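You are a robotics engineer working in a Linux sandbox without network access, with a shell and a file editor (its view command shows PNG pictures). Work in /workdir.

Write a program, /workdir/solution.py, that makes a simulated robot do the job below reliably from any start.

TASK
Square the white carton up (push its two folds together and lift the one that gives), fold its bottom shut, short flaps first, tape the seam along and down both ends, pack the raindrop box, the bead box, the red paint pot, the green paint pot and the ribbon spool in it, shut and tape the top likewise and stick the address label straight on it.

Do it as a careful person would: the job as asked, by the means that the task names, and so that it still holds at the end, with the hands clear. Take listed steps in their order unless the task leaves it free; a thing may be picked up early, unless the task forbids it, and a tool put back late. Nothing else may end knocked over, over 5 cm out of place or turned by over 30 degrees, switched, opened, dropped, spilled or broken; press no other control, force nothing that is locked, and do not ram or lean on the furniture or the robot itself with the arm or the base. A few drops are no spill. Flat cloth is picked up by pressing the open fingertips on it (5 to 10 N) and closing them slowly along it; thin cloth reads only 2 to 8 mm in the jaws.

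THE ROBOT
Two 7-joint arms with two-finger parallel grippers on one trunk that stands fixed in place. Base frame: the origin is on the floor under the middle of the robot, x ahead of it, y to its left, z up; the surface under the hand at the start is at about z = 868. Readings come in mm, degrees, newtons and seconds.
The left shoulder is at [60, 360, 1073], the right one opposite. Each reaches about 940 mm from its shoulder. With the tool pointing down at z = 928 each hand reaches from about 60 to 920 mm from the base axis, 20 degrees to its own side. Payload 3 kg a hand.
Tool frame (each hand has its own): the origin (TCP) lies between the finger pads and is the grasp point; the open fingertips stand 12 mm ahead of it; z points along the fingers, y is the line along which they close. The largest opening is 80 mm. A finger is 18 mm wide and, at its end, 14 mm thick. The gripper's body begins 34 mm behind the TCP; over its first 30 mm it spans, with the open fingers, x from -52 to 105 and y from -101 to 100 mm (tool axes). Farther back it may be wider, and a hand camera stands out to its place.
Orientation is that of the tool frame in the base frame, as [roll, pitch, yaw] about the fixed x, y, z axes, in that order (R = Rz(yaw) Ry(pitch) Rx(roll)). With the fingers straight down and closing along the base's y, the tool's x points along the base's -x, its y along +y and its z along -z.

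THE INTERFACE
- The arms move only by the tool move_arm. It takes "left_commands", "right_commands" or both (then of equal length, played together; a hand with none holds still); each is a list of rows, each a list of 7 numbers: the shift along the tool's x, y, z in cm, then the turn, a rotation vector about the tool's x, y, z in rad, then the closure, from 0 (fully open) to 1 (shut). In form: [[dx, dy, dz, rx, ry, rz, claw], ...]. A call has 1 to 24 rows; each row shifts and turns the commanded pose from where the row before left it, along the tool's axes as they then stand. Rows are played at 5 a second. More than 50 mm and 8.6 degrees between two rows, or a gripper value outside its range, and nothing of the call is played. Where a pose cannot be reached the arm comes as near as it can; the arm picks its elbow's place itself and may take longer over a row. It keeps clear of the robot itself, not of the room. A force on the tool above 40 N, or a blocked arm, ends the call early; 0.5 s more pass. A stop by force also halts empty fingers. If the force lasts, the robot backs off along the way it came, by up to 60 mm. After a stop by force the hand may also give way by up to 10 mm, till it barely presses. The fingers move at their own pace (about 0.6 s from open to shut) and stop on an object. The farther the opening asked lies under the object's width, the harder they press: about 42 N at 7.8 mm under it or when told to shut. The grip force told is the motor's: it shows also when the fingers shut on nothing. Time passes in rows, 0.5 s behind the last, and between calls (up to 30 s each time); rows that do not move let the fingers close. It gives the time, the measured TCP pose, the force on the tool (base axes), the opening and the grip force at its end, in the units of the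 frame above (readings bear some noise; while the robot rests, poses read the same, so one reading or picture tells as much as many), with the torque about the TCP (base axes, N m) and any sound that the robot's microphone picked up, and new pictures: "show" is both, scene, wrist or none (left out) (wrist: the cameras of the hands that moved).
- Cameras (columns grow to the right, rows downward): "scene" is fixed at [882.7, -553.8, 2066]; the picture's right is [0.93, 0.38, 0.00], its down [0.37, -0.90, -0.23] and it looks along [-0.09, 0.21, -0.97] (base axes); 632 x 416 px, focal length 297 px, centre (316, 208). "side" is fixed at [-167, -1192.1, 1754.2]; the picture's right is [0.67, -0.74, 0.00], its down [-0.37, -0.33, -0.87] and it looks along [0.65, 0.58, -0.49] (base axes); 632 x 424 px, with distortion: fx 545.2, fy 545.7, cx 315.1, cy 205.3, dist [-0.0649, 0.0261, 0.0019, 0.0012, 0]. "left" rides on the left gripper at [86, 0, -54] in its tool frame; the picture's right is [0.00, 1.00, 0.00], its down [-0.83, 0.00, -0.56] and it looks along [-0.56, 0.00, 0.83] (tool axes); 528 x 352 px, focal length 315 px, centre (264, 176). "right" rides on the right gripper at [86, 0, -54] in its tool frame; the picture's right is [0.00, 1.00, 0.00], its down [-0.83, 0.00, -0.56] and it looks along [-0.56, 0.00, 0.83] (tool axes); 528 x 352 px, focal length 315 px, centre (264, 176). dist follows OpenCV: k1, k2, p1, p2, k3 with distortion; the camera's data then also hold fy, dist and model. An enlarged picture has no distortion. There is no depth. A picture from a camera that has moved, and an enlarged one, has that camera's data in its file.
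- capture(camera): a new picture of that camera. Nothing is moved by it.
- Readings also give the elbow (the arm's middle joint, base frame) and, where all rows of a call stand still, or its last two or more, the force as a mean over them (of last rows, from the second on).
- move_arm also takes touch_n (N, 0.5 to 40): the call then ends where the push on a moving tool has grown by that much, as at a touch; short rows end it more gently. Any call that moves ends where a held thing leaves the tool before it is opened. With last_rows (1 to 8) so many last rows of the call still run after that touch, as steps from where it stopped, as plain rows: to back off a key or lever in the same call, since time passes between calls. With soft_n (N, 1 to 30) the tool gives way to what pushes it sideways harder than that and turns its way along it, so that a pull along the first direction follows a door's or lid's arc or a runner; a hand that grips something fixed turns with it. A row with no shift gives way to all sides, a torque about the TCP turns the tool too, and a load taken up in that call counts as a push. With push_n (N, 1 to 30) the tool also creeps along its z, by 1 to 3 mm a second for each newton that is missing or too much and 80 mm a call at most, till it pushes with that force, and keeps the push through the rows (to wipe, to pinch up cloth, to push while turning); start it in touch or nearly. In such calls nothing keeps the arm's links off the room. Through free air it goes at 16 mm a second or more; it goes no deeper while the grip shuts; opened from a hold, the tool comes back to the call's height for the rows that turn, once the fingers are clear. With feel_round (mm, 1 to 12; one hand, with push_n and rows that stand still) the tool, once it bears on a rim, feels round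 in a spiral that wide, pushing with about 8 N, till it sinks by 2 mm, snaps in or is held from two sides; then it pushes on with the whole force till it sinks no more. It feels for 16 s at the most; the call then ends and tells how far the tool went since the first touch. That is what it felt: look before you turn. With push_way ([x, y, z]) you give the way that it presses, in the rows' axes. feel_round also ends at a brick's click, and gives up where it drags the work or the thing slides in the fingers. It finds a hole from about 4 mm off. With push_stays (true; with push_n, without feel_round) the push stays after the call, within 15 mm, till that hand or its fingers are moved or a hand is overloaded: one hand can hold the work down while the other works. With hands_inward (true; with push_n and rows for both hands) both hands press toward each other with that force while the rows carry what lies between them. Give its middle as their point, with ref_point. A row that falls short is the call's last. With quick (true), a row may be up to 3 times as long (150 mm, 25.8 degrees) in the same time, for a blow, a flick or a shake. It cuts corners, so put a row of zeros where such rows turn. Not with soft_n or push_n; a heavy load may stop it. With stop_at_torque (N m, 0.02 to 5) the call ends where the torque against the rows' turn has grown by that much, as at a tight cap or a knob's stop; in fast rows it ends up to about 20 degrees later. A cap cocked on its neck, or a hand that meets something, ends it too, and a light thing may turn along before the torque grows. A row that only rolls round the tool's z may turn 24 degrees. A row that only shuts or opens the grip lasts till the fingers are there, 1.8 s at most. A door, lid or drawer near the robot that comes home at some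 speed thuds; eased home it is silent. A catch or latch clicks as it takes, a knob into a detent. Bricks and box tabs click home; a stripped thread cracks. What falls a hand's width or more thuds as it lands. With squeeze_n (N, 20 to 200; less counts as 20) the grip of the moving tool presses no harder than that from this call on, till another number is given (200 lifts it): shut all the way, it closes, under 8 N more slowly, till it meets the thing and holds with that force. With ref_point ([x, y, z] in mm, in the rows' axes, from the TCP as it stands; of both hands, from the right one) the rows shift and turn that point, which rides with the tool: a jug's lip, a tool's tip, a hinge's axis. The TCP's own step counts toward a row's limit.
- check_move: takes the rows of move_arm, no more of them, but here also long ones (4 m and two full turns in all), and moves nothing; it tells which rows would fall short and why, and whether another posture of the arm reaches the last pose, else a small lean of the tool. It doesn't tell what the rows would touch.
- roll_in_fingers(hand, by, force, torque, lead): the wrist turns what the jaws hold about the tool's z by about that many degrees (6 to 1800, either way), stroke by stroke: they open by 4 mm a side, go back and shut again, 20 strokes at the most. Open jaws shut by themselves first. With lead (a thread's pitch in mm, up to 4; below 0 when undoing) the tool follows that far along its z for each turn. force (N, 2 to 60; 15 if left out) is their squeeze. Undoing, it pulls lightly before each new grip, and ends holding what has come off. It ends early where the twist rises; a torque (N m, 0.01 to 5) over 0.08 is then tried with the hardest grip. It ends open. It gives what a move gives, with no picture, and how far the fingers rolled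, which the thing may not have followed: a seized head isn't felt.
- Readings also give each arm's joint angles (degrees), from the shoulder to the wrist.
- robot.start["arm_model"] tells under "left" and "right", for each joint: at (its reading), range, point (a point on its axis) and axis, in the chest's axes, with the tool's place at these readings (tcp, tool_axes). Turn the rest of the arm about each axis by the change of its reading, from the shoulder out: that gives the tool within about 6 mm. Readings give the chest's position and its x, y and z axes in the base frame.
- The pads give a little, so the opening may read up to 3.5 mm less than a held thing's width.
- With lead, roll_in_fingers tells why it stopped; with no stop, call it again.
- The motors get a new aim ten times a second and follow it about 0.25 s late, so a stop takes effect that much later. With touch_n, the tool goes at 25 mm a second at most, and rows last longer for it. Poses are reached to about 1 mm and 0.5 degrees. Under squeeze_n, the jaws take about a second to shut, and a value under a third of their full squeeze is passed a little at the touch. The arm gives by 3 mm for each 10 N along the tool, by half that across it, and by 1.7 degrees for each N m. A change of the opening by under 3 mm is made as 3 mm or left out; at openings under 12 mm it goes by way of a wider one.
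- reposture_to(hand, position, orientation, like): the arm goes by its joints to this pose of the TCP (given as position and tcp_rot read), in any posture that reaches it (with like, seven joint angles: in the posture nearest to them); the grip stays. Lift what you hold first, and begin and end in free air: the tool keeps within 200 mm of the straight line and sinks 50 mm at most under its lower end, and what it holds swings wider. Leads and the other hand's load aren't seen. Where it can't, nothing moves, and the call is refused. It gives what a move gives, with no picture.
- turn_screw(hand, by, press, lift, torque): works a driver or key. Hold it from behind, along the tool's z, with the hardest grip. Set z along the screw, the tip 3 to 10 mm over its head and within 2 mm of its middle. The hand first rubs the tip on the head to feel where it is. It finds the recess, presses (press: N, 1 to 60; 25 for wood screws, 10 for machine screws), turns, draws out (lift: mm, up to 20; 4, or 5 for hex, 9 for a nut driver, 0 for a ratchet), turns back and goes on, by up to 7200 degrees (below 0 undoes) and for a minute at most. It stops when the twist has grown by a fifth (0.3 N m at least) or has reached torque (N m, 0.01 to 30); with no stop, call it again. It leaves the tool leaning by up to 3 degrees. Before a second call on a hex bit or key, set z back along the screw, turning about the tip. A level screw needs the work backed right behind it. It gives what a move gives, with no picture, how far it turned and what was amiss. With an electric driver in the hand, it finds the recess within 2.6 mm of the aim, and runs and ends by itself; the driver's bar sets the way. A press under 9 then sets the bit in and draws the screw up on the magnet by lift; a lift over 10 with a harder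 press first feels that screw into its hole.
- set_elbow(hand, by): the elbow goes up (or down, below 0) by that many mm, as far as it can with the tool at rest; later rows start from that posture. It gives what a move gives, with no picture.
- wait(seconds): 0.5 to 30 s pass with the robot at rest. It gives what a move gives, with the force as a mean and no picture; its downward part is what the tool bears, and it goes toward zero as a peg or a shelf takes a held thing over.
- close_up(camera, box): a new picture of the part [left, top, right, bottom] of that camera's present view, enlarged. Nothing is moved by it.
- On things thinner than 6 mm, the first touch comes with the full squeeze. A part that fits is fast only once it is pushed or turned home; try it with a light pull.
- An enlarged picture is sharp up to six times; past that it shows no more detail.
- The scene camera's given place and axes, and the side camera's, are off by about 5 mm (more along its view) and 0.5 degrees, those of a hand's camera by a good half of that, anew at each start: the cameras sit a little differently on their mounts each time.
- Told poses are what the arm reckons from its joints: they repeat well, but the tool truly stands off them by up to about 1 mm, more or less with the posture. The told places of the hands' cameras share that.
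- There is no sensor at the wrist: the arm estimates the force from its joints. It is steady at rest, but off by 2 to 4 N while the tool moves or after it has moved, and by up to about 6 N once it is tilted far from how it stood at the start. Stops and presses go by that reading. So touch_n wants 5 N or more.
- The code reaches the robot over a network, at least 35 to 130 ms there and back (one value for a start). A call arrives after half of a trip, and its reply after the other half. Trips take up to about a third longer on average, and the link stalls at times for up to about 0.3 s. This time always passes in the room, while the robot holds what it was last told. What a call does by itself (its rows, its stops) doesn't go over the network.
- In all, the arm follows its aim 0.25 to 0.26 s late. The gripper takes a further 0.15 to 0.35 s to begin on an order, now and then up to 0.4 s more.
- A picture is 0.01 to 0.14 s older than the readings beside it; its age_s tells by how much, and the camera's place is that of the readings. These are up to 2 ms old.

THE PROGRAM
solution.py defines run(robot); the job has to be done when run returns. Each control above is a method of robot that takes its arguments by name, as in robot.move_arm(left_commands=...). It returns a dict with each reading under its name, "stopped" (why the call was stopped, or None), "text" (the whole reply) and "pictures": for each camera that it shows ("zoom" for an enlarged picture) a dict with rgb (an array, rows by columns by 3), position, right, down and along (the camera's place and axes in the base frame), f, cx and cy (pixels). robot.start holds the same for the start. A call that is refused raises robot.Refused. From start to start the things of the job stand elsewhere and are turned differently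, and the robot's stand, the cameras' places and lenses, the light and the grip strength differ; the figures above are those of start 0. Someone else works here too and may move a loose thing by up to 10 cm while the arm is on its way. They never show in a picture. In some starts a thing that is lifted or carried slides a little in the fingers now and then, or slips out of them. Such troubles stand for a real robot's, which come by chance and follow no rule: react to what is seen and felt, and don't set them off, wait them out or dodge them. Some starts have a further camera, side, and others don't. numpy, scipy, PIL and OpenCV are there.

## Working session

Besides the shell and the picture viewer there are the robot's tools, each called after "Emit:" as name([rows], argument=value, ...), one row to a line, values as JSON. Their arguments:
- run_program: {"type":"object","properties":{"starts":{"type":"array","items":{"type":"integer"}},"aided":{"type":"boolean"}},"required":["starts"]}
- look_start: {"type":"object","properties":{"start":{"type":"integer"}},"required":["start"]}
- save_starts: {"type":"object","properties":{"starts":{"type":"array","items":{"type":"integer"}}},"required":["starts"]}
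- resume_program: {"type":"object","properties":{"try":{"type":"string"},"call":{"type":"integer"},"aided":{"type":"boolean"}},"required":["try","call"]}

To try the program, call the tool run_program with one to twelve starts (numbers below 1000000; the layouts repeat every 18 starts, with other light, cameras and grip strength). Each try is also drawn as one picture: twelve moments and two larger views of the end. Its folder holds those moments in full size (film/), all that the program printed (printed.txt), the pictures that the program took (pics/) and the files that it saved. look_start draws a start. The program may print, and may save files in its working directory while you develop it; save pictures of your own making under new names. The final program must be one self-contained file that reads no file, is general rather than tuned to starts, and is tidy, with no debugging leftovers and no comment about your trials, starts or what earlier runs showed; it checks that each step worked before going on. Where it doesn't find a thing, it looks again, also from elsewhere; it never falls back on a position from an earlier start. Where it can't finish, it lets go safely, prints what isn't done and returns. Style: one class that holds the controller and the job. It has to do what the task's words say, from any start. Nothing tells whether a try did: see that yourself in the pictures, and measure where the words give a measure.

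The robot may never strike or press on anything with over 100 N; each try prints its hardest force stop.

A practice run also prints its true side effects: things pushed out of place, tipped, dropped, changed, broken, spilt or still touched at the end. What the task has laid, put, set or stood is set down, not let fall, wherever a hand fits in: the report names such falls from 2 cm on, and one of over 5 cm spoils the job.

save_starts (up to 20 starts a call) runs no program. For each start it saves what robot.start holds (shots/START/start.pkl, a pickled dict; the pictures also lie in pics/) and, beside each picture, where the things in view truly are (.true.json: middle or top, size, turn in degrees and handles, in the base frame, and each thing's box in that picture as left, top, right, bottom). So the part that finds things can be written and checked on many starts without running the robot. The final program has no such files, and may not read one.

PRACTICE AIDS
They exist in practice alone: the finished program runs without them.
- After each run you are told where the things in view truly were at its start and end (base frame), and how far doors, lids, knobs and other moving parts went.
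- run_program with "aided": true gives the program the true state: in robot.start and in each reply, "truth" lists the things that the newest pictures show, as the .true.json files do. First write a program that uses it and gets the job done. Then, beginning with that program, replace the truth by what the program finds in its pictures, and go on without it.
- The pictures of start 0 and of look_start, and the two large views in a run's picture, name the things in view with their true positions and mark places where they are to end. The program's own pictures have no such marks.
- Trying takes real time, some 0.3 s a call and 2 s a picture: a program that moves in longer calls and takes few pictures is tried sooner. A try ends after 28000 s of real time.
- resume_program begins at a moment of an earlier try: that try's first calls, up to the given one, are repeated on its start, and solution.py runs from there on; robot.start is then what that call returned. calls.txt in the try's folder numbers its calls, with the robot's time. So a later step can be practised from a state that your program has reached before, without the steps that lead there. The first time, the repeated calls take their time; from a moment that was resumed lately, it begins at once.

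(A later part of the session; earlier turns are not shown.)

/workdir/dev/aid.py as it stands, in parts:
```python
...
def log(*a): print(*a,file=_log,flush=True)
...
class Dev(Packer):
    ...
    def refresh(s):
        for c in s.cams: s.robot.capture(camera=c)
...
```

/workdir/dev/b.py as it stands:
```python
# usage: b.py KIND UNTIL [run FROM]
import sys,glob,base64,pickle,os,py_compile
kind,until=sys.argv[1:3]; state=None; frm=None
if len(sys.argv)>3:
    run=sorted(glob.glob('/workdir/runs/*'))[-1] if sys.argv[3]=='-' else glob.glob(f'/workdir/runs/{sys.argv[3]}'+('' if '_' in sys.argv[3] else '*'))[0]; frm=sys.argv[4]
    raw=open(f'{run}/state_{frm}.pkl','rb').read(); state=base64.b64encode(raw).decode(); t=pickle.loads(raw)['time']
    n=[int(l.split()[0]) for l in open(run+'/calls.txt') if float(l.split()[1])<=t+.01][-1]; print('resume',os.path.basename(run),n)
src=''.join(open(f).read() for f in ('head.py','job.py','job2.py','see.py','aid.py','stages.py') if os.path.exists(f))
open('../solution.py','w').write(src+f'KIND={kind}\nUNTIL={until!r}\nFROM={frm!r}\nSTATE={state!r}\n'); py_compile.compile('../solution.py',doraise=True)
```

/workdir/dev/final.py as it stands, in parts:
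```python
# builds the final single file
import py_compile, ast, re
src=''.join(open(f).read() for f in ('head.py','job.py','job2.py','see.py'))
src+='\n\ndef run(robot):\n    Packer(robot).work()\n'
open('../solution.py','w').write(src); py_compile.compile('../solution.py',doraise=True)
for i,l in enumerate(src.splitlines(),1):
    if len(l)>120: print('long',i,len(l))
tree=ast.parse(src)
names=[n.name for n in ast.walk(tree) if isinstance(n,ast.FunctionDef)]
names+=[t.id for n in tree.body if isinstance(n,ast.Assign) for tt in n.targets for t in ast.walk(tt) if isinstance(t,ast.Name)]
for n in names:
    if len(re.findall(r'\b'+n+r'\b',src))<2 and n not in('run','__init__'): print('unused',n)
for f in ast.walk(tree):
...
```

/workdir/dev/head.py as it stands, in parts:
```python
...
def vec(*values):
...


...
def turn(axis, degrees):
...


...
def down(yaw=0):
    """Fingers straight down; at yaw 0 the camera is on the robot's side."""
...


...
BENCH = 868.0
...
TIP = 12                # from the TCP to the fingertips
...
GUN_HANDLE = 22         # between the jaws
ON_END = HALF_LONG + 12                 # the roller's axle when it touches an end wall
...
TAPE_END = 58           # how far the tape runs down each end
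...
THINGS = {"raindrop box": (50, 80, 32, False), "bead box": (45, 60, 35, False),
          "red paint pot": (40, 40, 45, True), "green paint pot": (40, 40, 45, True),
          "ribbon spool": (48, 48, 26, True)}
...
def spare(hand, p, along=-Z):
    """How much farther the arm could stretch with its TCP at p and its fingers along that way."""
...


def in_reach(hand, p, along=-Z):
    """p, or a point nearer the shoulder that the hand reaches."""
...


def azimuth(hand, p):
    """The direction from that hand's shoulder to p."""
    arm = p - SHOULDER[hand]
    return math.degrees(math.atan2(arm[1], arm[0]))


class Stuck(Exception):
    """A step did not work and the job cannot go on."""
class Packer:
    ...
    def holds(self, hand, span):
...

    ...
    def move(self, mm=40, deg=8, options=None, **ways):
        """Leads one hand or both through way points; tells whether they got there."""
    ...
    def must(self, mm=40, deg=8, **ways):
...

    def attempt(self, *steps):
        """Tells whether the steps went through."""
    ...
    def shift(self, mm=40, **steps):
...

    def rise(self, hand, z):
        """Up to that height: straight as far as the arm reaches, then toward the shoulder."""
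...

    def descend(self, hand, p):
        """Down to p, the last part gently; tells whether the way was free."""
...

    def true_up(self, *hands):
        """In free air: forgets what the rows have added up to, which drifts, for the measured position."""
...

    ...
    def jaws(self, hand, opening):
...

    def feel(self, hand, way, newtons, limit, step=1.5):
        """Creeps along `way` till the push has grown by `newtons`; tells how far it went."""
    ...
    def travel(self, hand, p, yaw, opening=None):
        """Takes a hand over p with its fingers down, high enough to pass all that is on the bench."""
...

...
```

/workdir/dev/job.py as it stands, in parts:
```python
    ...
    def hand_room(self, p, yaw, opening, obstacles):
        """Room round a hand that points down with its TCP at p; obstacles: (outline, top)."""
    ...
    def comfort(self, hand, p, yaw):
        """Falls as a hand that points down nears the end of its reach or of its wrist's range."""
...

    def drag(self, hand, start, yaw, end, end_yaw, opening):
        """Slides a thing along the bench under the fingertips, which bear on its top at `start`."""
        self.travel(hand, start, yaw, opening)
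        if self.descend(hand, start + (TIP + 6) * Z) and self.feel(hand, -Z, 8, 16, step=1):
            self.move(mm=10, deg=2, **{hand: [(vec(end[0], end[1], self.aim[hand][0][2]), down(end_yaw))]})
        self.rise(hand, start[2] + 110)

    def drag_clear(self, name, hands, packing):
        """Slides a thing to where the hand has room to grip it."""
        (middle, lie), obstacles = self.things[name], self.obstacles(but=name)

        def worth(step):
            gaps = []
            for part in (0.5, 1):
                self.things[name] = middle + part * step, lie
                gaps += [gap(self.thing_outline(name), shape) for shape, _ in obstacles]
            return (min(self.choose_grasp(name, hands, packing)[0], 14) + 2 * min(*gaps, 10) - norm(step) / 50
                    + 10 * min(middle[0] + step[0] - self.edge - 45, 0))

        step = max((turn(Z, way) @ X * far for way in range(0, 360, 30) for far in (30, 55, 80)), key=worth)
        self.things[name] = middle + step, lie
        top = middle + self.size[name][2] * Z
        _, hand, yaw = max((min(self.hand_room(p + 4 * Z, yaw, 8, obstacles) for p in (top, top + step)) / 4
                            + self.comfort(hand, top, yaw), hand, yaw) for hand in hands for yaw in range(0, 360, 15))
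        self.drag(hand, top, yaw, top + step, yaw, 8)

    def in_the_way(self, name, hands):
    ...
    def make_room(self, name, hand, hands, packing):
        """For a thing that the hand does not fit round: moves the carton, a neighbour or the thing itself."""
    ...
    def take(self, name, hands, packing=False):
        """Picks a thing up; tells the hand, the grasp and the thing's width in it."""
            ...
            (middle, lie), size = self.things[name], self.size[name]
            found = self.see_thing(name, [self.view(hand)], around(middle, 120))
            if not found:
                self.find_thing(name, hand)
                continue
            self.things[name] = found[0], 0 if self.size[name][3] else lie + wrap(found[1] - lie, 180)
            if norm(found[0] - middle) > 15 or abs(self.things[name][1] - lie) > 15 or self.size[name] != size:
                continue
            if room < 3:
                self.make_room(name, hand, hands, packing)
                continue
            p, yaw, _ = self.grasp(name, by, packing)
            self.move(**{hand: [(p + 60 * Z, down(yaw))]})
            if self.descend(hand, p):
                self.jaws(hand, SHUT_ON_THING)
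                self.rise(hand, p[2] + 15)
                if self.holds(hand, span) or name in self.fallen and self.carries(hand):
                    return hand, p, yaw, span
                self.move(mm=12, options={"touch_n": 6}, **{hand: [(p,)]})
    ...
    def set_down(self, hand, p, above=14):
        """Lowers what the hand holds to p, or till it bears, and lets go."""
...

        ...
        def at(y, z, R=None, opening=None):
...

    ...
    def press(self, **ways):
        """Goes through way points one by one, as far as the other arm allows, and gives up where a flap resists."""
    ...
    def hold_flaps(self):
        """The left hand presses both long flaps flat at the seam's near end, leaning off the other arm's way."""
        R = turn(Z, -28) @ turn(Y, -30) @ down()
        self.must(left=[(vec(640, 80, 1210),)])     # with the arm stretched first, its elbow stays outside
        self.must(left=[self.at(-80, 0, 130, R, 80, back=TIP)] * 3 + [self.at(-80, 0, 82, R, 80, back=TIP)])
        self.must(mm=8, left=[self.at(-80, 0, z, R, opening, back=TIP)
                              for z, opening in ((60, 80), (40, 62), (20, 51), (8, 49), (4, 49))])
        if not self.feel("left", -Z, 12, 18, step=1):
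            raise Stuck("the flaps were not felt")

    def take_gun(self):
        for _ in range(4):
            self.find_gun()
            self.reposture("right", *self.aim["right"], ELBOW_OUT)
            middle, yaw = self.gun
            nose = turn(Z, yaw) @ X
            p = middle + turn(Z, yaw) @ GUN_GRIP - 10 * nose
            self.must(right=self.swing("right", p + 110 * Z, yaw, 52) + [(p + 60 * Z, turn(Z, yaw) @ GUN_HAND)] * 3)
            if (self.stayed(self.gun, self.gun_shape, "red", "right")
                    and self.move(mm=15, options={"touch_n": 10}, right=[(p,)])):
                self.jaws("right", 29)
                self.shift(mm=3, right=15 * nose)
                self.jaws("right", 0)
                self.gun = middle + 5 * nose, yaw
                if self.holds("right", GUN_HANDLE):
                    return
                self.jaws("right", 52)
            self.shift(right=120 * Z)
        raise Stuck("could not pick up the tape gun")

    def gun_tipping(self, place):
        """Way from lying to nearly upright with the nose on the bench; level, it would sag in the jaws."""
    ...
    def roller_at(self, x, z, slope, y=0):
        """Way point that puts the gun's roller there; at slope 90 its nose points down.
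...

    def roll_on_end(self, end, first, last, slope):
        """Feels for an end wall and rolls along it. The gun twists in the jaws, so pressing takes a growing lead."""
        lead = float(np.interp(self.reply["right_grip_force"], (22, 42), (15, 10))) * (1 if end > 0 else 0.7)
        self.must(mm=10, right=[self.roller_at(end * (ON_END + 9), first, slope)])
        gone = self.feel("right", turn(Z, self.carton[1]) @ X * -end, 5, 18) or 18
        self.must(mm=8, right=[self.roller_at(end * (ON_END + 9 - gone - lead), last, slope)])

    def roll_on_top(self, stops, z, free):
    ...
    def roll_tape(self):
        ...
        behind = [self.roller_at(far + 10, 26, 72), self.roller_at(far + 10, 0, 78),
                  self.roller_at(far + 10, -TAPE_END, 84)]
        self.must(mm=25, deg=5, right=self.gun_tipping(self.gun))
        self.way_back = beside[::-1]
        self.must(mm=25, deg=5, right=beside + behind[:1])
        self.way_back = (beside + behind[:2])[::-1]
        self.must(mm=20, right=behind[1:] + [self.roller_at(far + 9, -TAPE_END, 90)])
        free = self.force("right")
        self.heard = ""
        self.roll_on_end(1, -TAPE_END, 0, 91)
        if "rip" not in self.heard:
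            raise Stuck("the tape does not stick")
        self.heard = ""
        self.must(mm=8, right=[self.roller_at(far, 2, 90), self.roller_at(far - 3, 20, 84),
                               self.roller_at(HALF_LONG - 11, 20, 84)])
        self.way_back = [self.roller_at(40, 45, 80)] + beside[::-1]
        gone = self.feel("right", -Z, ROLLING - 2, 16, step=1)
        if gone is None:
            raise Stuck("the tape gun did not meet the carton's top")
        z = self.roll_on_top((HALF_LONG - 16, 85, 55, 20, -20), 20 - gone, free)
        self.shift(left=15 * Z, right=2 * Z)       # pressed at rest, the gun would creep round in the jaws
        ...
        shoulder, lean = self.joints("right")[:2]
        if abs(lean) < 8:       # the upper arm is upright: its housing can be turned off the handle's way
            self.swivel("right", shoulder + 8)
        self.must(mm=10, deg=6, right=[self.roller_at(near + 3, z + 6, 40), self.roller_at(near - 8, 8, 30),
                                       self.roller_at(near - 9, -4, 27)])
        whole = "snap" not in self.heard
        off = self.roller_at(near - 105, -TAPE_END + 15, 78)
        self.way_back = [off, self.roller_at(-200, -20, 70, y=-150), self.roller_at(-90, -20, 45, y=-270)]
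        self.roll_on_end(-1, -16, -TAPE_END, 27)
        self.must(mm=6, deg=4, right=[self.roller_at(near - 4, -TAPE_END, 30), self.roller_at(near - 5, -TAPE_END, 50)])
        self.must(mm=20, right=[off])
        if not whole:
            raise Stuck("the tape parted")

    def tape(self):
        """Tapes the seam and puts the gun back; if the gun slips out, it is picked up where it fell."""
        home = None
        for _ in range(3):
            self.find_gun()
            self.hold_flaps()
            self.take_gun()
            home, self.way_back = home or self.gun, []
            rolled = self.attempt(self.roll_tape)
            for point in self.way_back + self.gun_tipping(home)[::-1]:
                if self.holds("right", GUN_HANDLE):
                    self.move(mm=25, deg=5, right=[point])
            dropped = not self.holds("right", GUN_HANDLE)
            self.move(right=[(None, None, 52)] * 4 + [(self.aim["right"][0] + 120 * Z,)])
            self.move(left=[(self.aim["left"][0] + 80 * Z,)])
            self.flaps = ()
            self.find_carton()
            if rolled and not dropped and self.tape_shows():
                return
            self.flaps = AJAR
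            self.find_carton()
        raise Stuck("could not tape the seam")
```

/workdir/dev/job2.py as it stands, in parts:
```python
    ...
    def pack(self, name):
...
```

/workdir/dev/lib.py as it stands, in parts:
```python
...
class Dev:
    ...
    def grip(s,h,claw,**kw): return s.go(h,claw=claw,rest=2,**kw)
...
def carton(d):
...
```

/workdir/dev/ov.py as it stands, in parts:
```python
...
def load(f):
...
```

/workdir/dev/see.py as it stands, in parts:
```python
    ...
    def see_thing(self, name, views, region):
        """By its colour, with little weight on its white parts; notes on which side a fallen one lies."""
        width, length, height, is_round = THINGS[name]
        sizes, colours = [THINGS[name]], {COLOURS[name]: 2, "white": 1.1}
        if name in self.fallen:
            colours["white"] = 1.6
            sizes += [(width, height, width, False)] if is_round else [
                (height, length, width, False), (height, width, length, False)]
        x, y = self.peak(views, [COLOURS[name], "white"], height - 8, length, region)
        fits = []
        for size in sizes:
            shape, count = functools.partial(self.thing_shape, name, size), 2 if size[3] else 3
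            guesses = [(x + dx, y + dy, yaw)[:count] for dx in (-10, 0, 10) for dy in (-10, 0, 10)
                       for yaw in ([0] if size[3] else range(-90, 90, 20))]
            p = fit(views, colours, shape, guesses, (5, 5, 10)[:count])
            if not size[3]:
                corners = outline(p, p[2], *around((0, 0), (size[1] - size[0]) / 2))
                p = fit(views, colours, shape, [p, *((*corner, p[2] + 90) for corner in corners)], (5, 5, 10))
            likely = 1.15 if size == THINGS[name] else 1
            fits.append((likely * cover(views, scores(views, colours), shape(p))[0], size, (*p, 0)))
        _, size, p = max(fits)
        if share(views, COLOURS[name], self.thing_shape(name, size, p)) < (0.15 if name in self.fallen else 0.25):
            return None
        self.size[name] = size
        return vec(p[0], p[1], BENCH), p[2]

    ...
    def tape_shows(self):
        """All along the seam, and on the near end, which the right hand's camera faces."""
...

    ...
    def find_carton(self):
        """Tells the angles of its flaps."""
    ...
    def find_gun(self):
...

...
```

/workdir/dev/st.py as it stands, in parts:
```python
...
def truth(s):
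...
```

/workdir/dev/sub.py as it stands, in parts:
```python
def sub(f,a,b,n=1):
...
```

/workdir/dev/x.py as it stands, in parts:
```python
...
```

View /workdir/pics/s.png

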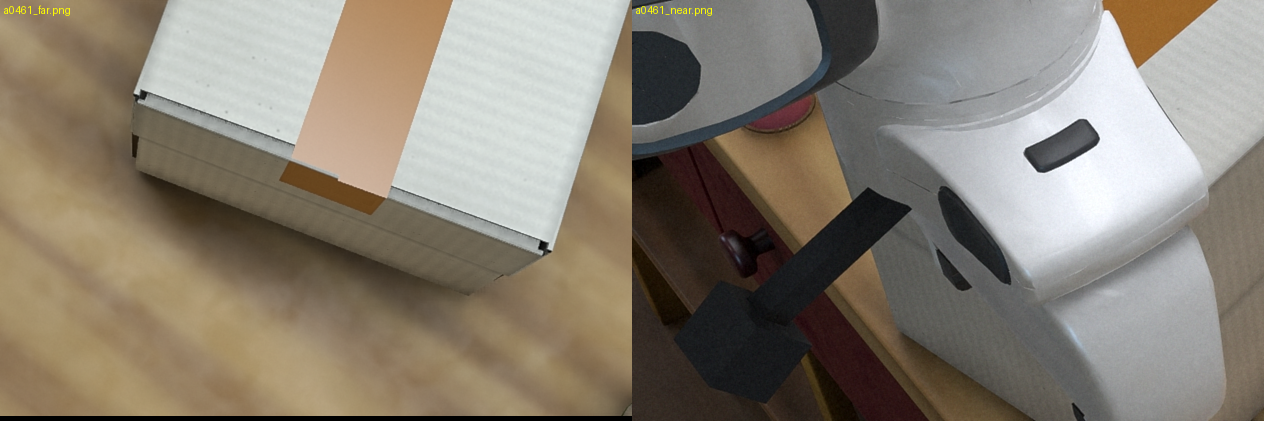

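```bash
cd /workdir/dev
python3 - <<'EOF'
from sub import sub
sub('job.py','''                self.jaws("right", 29)
                self.shift(mm=3, right=15 * nose)
                self.jaws("right", 0)
                self.gun = middle + 5 * nose, yaw
''','''                self.jaws("right", GUN_HANDLE + 7)
                self.shift(mm=3, right=15 * nose)
                self.jaws("right", 0)
''')
sub('job.py','''    def take_gun(self):
''','''    def take_gun(self):
        """Grips the handle with one finger slid up against the roll, which keeps the gun from twisting."""
''')
sub('job.py','''        self.must(left=[self.at(-80, 0, 130, R, 80, back=TIP)] * 3 + [self.at(-80, 0, 82, R, 80, back=TIP)])
        self.must(mm=8, left=[self.at(-80, 0, z, R, opening, back=TIP)
                              for z, opening in ((60, 80), (40, 62), (20, 51), (8, 49), (4, 49))])
''','''        self.must(left=[self.at(-80, 0, 130, R, 80, back=TIP)] * 3)
        self.true_up("left")
        self.press(left=[self.at(-80, 0, z, R, opening, back=TIP)
                         for z, opening in ((57, 80), (38, 62), (18, 51), (5, 49))])
''')
sub('job.py','''    def roll_on_end(self, end, first, last, slope):
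        """Feels for an end wall and rolls along it. The gun twists in the jaws, so pressing takes a growing lead."""
        lead = float(np.interp(self.reply["right_grip_force"], (22, 42), (15, 10))) * (1 if end > 0 else 0.7)
        self.must(mm=10, right=[self.roller_at(end * (ON_END + 9), first, slope)])
        gone = self.feel("right", turn(Z, self.carton[1]) @ X * -end, 5, 18) or 18
        self.must(mm=8, right=[self.roller_at(end * (ON_END + 9 - gone - lead), last, slope)])
''','''    def meet_end(self, end, first, last, slope):
        """Feels for an end wall; tells the way along it. The gun gives in the jaws, so that takes a growing lead."""
        lead = float(np.interp(self.reply["right_grip_force"], (22, 42), (15, 10))) * (1 if end > 0 else 0.7)
        self.must(mm=10, right=[self.roller_at(end * (ON_END + 9), first, slope)])
        gone = self.feel("right", turn(Z, self.carton[1]) @ X * -end, 5, 18) or 18
        return [self.roller_at(end * (ON_END + 9 - gone - k * lead), first + k * (last - first), slope)
                for k in (0.55, 1)]

    def start_tape(self):
        """Rolls up the far end, anew till the tape is heard to take on the lower half."""
        for _ in range(4):
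            halfway, top = self.meet_end(1, -TAPE_END, 0, 91)
            self.heard = ""
            self.must(mm=8, right=[halfway])
            if "rip" in self.heard:
                self.must(mm=8, right=[top])
                return
            self.must(mm=10, right=[self.roller_at(ON_END + 9, -TAPE_END / 2, 91)])
        raise Stuck("the tape does not stick")
''')
sub('job.py','''        self.heard = ""
        self.roll_on_end(1, -TAPE_END, 0, 91)
        if "rip" not in self.heard:
            raise Stuck("the tape does not stick")
''','''        self.start_tape()
''')
sub('job.py','''        self.roll_on_end(-1, -16, -TAPE_END, 27)
''','''        self.must(mm=8, right=self.meet_end(-1, -16, -TAPE_END, 27)[1:])
''')
sub('job.py','''    def tape(self):
        """Tapes the seam and puts the gun back; if the gun slips out, it is picked up where it fell."""
        home = None
        for _ in range(3):
            self.find_gun()
            self.hold_flaps()
            self.take_gun()
            home, self.way_back = home or self.gun, []
            rolled = self.attempt(self.roll_tape)
            for point in self.way_back + self.gun_tipping(home)[::-1]:
                if self.holds("right", GUN_HANDLE):
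                    self.move(mm=25, deg=5, right=[point])
            dropped = not self.holds("right", GUN_HANDLE)
            self.move(right=[(None, None, 52)] * 4 + [(self.aim["right"][0] + 120 * Z,)])
            self.move(left=[(self.aim["left"][0] + 80 * Z,)])
            self.flaps = ()
            self.find_carton()
            if rolled and not dropped and self.tape_shows():
                return
''','''    def put_gun_back(self, home):
        """Tells whether it was in the jaws all the way."""
        for point in self.way_back + self.gun_tipping(home)[::-1]:
            if self.holds("right", GUN_HANDLE):
                self.move(mm=25, deg=5, right=[point])
        held, self.way_back = self.holds("right", GUN_HANDLE), []
        self.move(right=[(None, None, 52)] * 4 + [(self.aim["right"][0] + 120 * Z,)])
        return held

    def tape(self):
        """Tapes the seam and puts the gun back; if the gun slips out, it is picked up where it fell."""
        home = None
        for _ in range(4):
            self.find_gun()
            done = self.attempt(self.hold_flaps)
            if done:
                self.take_gun()
                home = home or self.gun
                done = self.attempt(self.roll_tape)
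                done = self.put_gun_back(home) and done
            self.move(left=[(self.aim["left"][0] + 80 * Z,)])
            self.flaps = ()
            self.find_carton()
            if done and self.tape_shows():
                return
''')
# far things
sub('head.py','''def azimuth(hand, p):''','''def leaning(hand, p, yaw):
    """The least turn of a hand's fingers toward its camera's side with which it reaches p, as far as that helps."""
    return max((turn(Y, lean) for lean in range(0, 40, 5)),
               key=lambda lean: min(spare(hand, p, down(yaw) @ lean @ Z), 5))


def azimuth(hand, p):''')
sub('job.py','''        self.travel(hand, start, yaw, opening)
        if self.descend(hand, start + (TIP + 6) * Z) and self.feel(hand, -Z, 8, 16, step=1):
            self.move(mm=10, deg=2, **{hand: [(vec(end[0], end[1], self.aim[hand][0][2]), down(end_yaw))]})
''','''        lean = leaning(hand, start + 80 * Z, yaw)
        p = start - TIP * down(yaw) @ lean @ Z
        self.travel(hand, start, yaw, opening)
        self.move(mm=25, **{hand: [(p + 68 * Z, down(yaw) @ lean)]})
        if self.descend(hand, p + 8 * Z) and self.feel(hand, -Z, 8, 18, step=1):
            self.move(mm=10, deg=2, **{hand: [(self.aim[hand][0] + (end - start) * (1, 1, 0), down(end_yaw) @ lean)]})
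''')
sub('job.py','''        """Slides a thing to where the hand has room to grip it."""''','''        """Slides a thing to where the hand has room and reach to grip it."""''')
sub('job.py','''                    + 10 * min(middle[0] + step[0] - self.edge - 45, 0))

''','''                    + 10 * min(middle[0] + step[0] - self.edge - 45, 0)
                    + min(max(spare(hand, middle + step + 110 * Z) for hand in hands) - 10, 0) / 2)

        def ease(hand, yaw):
            return (min(self.hand_room(p + 4 * Z, yaw, 8, obstacles) for p in (top, top + step)) / 4
                    + min(spare(hand, top + 80 * Z, down(yaw) @ leaning(hand, top + 80 * Z, yaw) @ Z), 0)
                    + self.comfort(hand, top, yaw))

''')
sub('job.py','''        _, hand, yaw = max((min(self.hand_room(p + 4 * Z, yaw, 8, obstacles) for p in (top, top + step)) / 4
                            + self.comfort(hand, top, yaw), hand, yaw) for hand in hands for yaw in range(0, 360, 15))
''','''        _, hand, yaw = max((ease(hand, yaw), hand, yaw) for hand in hands for yaw in range(0, 360, 15))
''')
sub('job.py','''            if room < 3:
                self.make_room(name, hand, hands, packing)
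''','''            if spare(hand, p + 60 * Z) < 0:
                self.drag_clear(name, hands, packing)
                continue
            if room < 3:
                self.make_room(name, hand, hands, packing)
''')
sub('see.py','likely = 1.15 if size == THINGS[name] else 1','likely = 1.15 if size == self.size[name] else 1')
EOF
./G 085_start1020 aside | cut -d'|' -f1 | grep -n 'take\|SEE\|NOTE\|PACKED' | sed -n 1,40p | cut -c1-120; cat sub.py
```

```text
def sub(f,a,b,n=1):
    s=open(f).read(); assert s.count(a)==n,(f,a[:60],s.count(a)); open(f,'w').write(s.replace(a,b))
```

```bash
cd /workdir/dev; python3 - <<'EOF'
import pickle,numpy as np
st=pickle.load(open('/workdir/runs/085_start1011/state_pack.pkl','rb'))
print({k:st[k] for k in('things','edge','left_end','label','carton')})
t=st['time']; print([l for l in open('/workdir/runs/085_start1011/calls.txt') if float(l.split()[1])<=t+.01][-1])
EOF
cat > e25.py <<'EOF'
def exp(s):
    s.refresh()
    def banish(name,goal,gyaw):
        hand,p,yaw,span=s.take(name,('left',))
        near=in_reach('left',vec(goal[0],goal[1],BENCH+120)); near[2]=p[2]
        s.travel('left',near,gyaw); s.set_down('left',near); s.rise('left',BENCH+130)
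        top=vec(near[0],near[1],BENCH+THINGS[name][2]); end=vec(goal[0],goal[1],top[2])
        y=azimuth('left',top)+180; lean=leaning('left',end+30*Z,y); R=down(y)@lean; q=top-TIP*R@Z
        s.travel('left',top,y,8); s.move(mm=25,left=[(q+68*Z,R)])
        s.descend('left',q+8*Z); s.feel('left',-Z,8,18,step=1)
        s.move(mm=10,left=[(s.aim['left'][0]+end-top,)]); s.rise('left',BENCH+140)
        s.things[name]=vec(near[0],near[1],BENCH),gyaw
        s.refresh(); log('## banished',name,s.truth[name]['centre'],s.truth[name].get('tilt'))
    for name,goal,gyaw in (('raindrop box',(925,130),40),('red paint pot',(915,170),0)):
        banish(name,goal,gyaw)
        s.pack(name); log('## packed',name)
EOF
python3 x.py 085_start1011 pack e25.py
```

```text
{'things': {'raindrop box': (array([626.76461441, 136.47914721, 868.        ]), np.float64(0.26309610069475503)), 'bead box': (array([726.44311976,  41.75846115, 868.        ]), np.float64(-54.632508009775364)), 'red paint pot': (array([570.76254296,  38.20135617, 868.        ]), 0), 'green paint pot': (array([515.18436289, 231.08991337, 868.        ]), 0), 'ribbon spool': (array([518.10390472, 146.31828308, 868.        ]), 0)}, 'edge': 420.0, 'left_end': 315.0, 'label': (array([811.22812288, -86.66795848, 943.        ]), np.float64(4.836431748435091)), 'carton': (array([ 528.94812276, -171.95827972,  868.        ]), np.float64(81.54384858218431))}
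450 691.4 s move_arm
```

Emit:
resume_program(try="085_start1011", call=450, aided=true)

```text
start 1011: the program ran to its end; ended at 970 s after 187 calls; force stops 0; side effects: none; picture: runs/099_start1011/film.png
truly, at the start (base frame, mm): white carton middle [610.0, -245.0, 870.0], turned -93.0 degrees; raindrop box middle [646.0, -61.0, 884.0], turned -24.0 degrees; white carton inside top [571.0, -243.0, 971.0], turned -93.0 degrees; bead box middle [727.0, 41.0, 885.0], turned -145.0 degrees; red paint pot middle [523.0, -15.0, 890.0], turned -58.0 degrees; green paint pot middle [520.0, 229.0, 890.0], turned -169.0 degrees; ribbon spool middle [517.0, 145.0, 881.0], turned -143.0 degrees; address label middle [816.0, -88.0, 943.0], turned -86.0 degrees; white carton back wall middle [600.0, -445.0, 881.0], turned to 178.0 degrees (shut 90.0, open 0.0); white carton left wall middle [611.0, -230.0, 877.0], turned to 2.0 degrees (shut 90.0, open 0.0); white carton back bottom flap middle [504.0, -440.0, 881.0], turned to 0.0 degrees (shut 90.0, open 0.0); white carton left bottom flap middle [519.0, -225.0, 877.0], turned to 0.0 degrees (shut 90.0, open 0.0); white carton right wall middle [599.0, -460.0, 873.0], turned to 2.0 degrees (shut 90.0, open 0.0); white carton front bottom flap middle [514.0, -240.0, 870.0], turned to 0.0 degrees (shut 90.0, open 0.0); white carton right bottom flap middle [507.0, -455.0, 873.0], turned to -0.0 degrees (shut 90.0, open 0.0); white carton back top flap middle [696.0, -449.0, 881.0], turned to 0.0 degrees (shut 90.0, open 0.0)
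truly, at the end (base frame, mm): white carton middle [431.0, -161.0, 916.0], turned 81.0 degrees; raindrop box middle [585.0, -180.0, 891.0], turned -98.0 degrees; white carton inside top [531.0, -177.0, 876.0], turned 81.0 degrees; bead box middle [727.0, 41.0, 885.0], turned -145.0 degrees; red paint pot middle [522.0, -144.0, 898.0], turned 119.0 degrees; green paint pot middle [520.0, 229.0, 890.0], turned -169.0 degrees; ribbon spool middle [517.0, 145.0, 881.0], turned -143.0 degrees; address label middle [816.0, -88.0, 943.0], turned -86.0 degrees; white carton front top flap middle [431.0, -161.0, 1012.0], turned to 0.5 degrees (shut 90.0, open 0.0); white carton right top flap middle [549.0, -60.0, 1008.0], turned to -0.0 degrees (shut 90.0, open 0.0); white carton back top flap middle [632.0, -190.0, 1012.0], turned to 0.5 degrees (shut 90.0, open 0.0); white carton left top flap middle [514.0, -291.0, 1008.0], turned to 0.0 degrees (shut 90.0, open 0.0); white carton right wall middle [549.0, -60.0, 916.0], turned to 89.4 degrees (shut 90.0, open 0.0); white carton back wall middle [632.0, -190.0, 915.0], turned to 90.6 degrees (shut 90.0, open 0.0); white carton right bottom flap middle [542.0, -110.0, 874.0], turned to 89.8 degrees (shut 90.0, open 0.0); white carton left wall middle [514.0, -291.0, 916.0], turned to 89.4 degrees (shut 90.0, open 0.0)
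truly, parts that move: white carton back wall turns from 90 (shut) to 0 (open) degrees: 178 at the start, 75.4 to 178 on the way, 90.6 at the end; white carton left wall turns from 90 (shut) to 0 (open) degrees: 2 at the start, 2 to 104.6 on the way, 89.4 at the end; white carton back bottom flap turns from 90 (shut) to 0 (open) degrees: 0 at the start, -23.9 to 90.2 on the way, 89.8 at the end; white carton left bottom flap turns from 90 (shut) to 0 (open) degrees: 0 at the start, 0 to 106.5 on the way, 89.8 at the end; white carton right wall turns from 90 (shut) to 0 (open) degrees: 2 at the start, 2 to 104.6 on the way, 89.4 at the end; white carton front bottom flap turns from 90 (shut) to 0 (open) degrees: 0 at the start, -22.7 to 90.3 on the way, 89.9 at the end; white carton right bottom flap turns from 90 (shut) to 0 (open) degrees: -0 at the start, -0.7 to 106.4 on the way, 89.8 at the end; white carton back top flap turns from 90 (shut) to 0 (open) degrees: 0 at the start, -1.3 to 5.5 on the way, 0.5 at the end
```

```bash
cd /workdir/dev; ./G - | cut -d'|' -f1 | cut -c1-130 | grep -v 'jaws\|travel\|park' | head -90
```

```text
699 banish.take L[627 137 973] F[1 1 0] w66 
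SEE raindrop box 1 [-0.5 0.5 -0.4] (array([628.5, 135.5]), -0.4)
700 banish.take L[629 136 952] F[0 0 -1] w66 
703 take.descend L[628 135 891] F[0 1 -1] w66 
706 take.rise L[628 135 906] F[-1 -1 0] w48 
712 set_down.descend L[812 160 966] F[1 1 -1] w48 
715 set_down.descend L[812 160 905] F[-1 1 1] w48 
720 set_down.feel L[813 160 891] F[1 -1 0] w48 
723 banish.rise L[813 160 998] F[1 1 -1] w60 
735 exp.banish L[806 162 977] F[3 0 0] w9 
738 banish.descend L[805 162 918] F[2 2 0] w9 
744 banish.feel L[805 162 914] F[0 2 9] w9 
748 exp.banish L[918 132 914] F[0 3 8] w9 
749 banish.rise L[918 132 1007] F[0 1 1] w9 
## banished raindrop box [925.0, 131.0, 884.0] 0
755 put_in.take L[801 151 980] F[1 1 0] w66 
SEE raindrop box 1 [3. -0.7 -1.2] (array([928. , 130.3]), 38.8)
766 put_in.take L[803 152 1087] F[1 1 -1] w66 SHORT (row 1: the arm is stretched; short by 3.0 mm and 0.0 degrees) 
SEE raindrop box 1 [-1. -0.3 0.6] (array([924. , 130.7]), 40.6)
776 drag_clear.drag L[918 132 977] F[1 1 1] w8 
779 drag.descend L[916 130 918] F[1 2 0] w8 
786 drag.feel L[916 130 914] F[-1 2 9] w8 
788 drag_clear.drag L[837 130 914] F[3 2 6] w8 
790 drag.rise L[836 130 1010] F[0 2 2] w8 
796 put_in.take L[832 121 980] F[0 2 0] w66 
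SEE raindrop box 1 [0.7 1.4 0. ] (array([846.7, 132.4]), 40.0)
801 drag_clear.drag L[843 130 980] F[-2 0 0] w7 
804 drag.descend L[844 129 918] F[0 0 1] w7 
814 drag.feel L[844 129 913] F[-3 2 9] w8 
815 drag_clear.drag L[817 176 913] F[4 -2 8] w7 
817 drag.rise L[816 177 1010] F[0 0 -2] w7 
822 put_in.take L[807 171 980] F[2 2 0] w66 
SEE raindrop box 1 [1.2 1. 0.5] (array([819.2, 180. ]), 40.5)
827 put_in.take L[807 171 960] F[2 0 0] w66 
830 take.descend L[808 171 900] F[0 -1 1] w66 
833 take.rise L[808 170 915] F[0 0 -2] w48 
846 put_in.lowered L[571 -179 922] F[2 0 0] w48 
847 set_down.descend L[572 -178 921] F[1 0 0] w48 
851 set_down.feel L[572 -178 911] F[0 2 3] w48 
855 pack.rise L[571 -178 1112] F[1 1 -1] w60 
856 lies_inside.lies_inside L[571 -178 1112] F[1 1 -1] w60 
PACKED raindrop box [0.3 -56.6 23. ] -98.0 0
## packed raindrop box
860 banish.take L[571 38 984] F[0 0 -2] w56 
SEE red paint pot 1 [-1.1 2.4 -0. ] (array([572.9, 37.4]), 0.0)
861 banish.take L[573 37 965] F[0 0 1] w56 
864 take.descend L[573 38 904] F[0 -1 1] w56 
867 take.rise L[574 38 919] F[0 1 -1] w39 
NOTE moved red paint pot [-1. 0. -15.] to [574. 35. 890.] tilt 0 hands [221 646]
873 set_down.descend L[821 190 978] F[0 0 -2] w14 
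876 set_down.descend L[821 191 918] F[1 1 0] w14 
880 set_down.feel L[821 191 903] F[0 0 0] w14 
884 banish.rise L[821 191 998] F[0 1 -2] w26 
892 exp.banish L[816 192 992] F[1 2 0] w9 
894 banish.descend L[816 192 932] F[2 0 1] w9 
908 banish.feel L[816 193 914] F[1 1 0] w9 
911 exp.banish L[910 171 914] F[0 1 1] w9 
913 banish.rise L[902 174 1008] F[1 1 -2] w9 
## banished red paint pot [574.0, 35.0, 890.0] 0
918 put_in.take L[820 191 984] F[3 2 0] w56 
SEE red paint pot 1 None None
920 find_thing.rise L[820 191 1112] F[0 1 -1] w56 
925 search.look L[703 217 1185] F[0 0 -1] w80 
SEE red paint pot 1 None None
927 search.look L[645 230 1288] F[1 0 1] w80 
SEE red paint pot 1 None None
928 search.look L[642 167 1288] F[0 1 1] w80 
SEE red paint pot 1 None None
930 search.look L[668 287 1288] F[-2 0 -1] w80 
SEE red paint pot 1 None None
933 search.look L[484 233 1185] F[0 0 -1] w80 
SEE red paint pot 1 [-4. 4.2 -0. ] (array([570. , 39.2]), 0.0)
937 put_in.take L[570 38 985] F[1 0 0] w56 
SEE red paint pot 1 [-1.4 1.8 -0. ] (array([572.6, 36.8]), 0.0)
938 put_in.take L[572 36 965] F[0 1 -1] w56 
941 take.descend L[572 37 904] F[0 0 1] w56 
944 take.rise L[573 36 919] F[1 0 -2] w39 
960 put_in.lowered L[522 -146 925] F[0 1 1] w39 
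960 set_down.descend L[523 -146 926] F[1 1 -1] w39 
965 set_down.feel L[523 -146 912] F[2 1 2] w39 
969 pack.rise L[524 -145 1112] F[0 1 -2] w51 
970 lies_inside.lies_inside L[523 -145 1113] F[1 1 -2] w51 
PACKED red paint pot [26.6 11. 30. ] 119.0 0
## packed red paint pot
```

```bash
cd /workdir/dev; cp head.py job.py job2.py see.py bak/; python3 final.py; python3 b.py Dev label
```

```text
1577 lines
```

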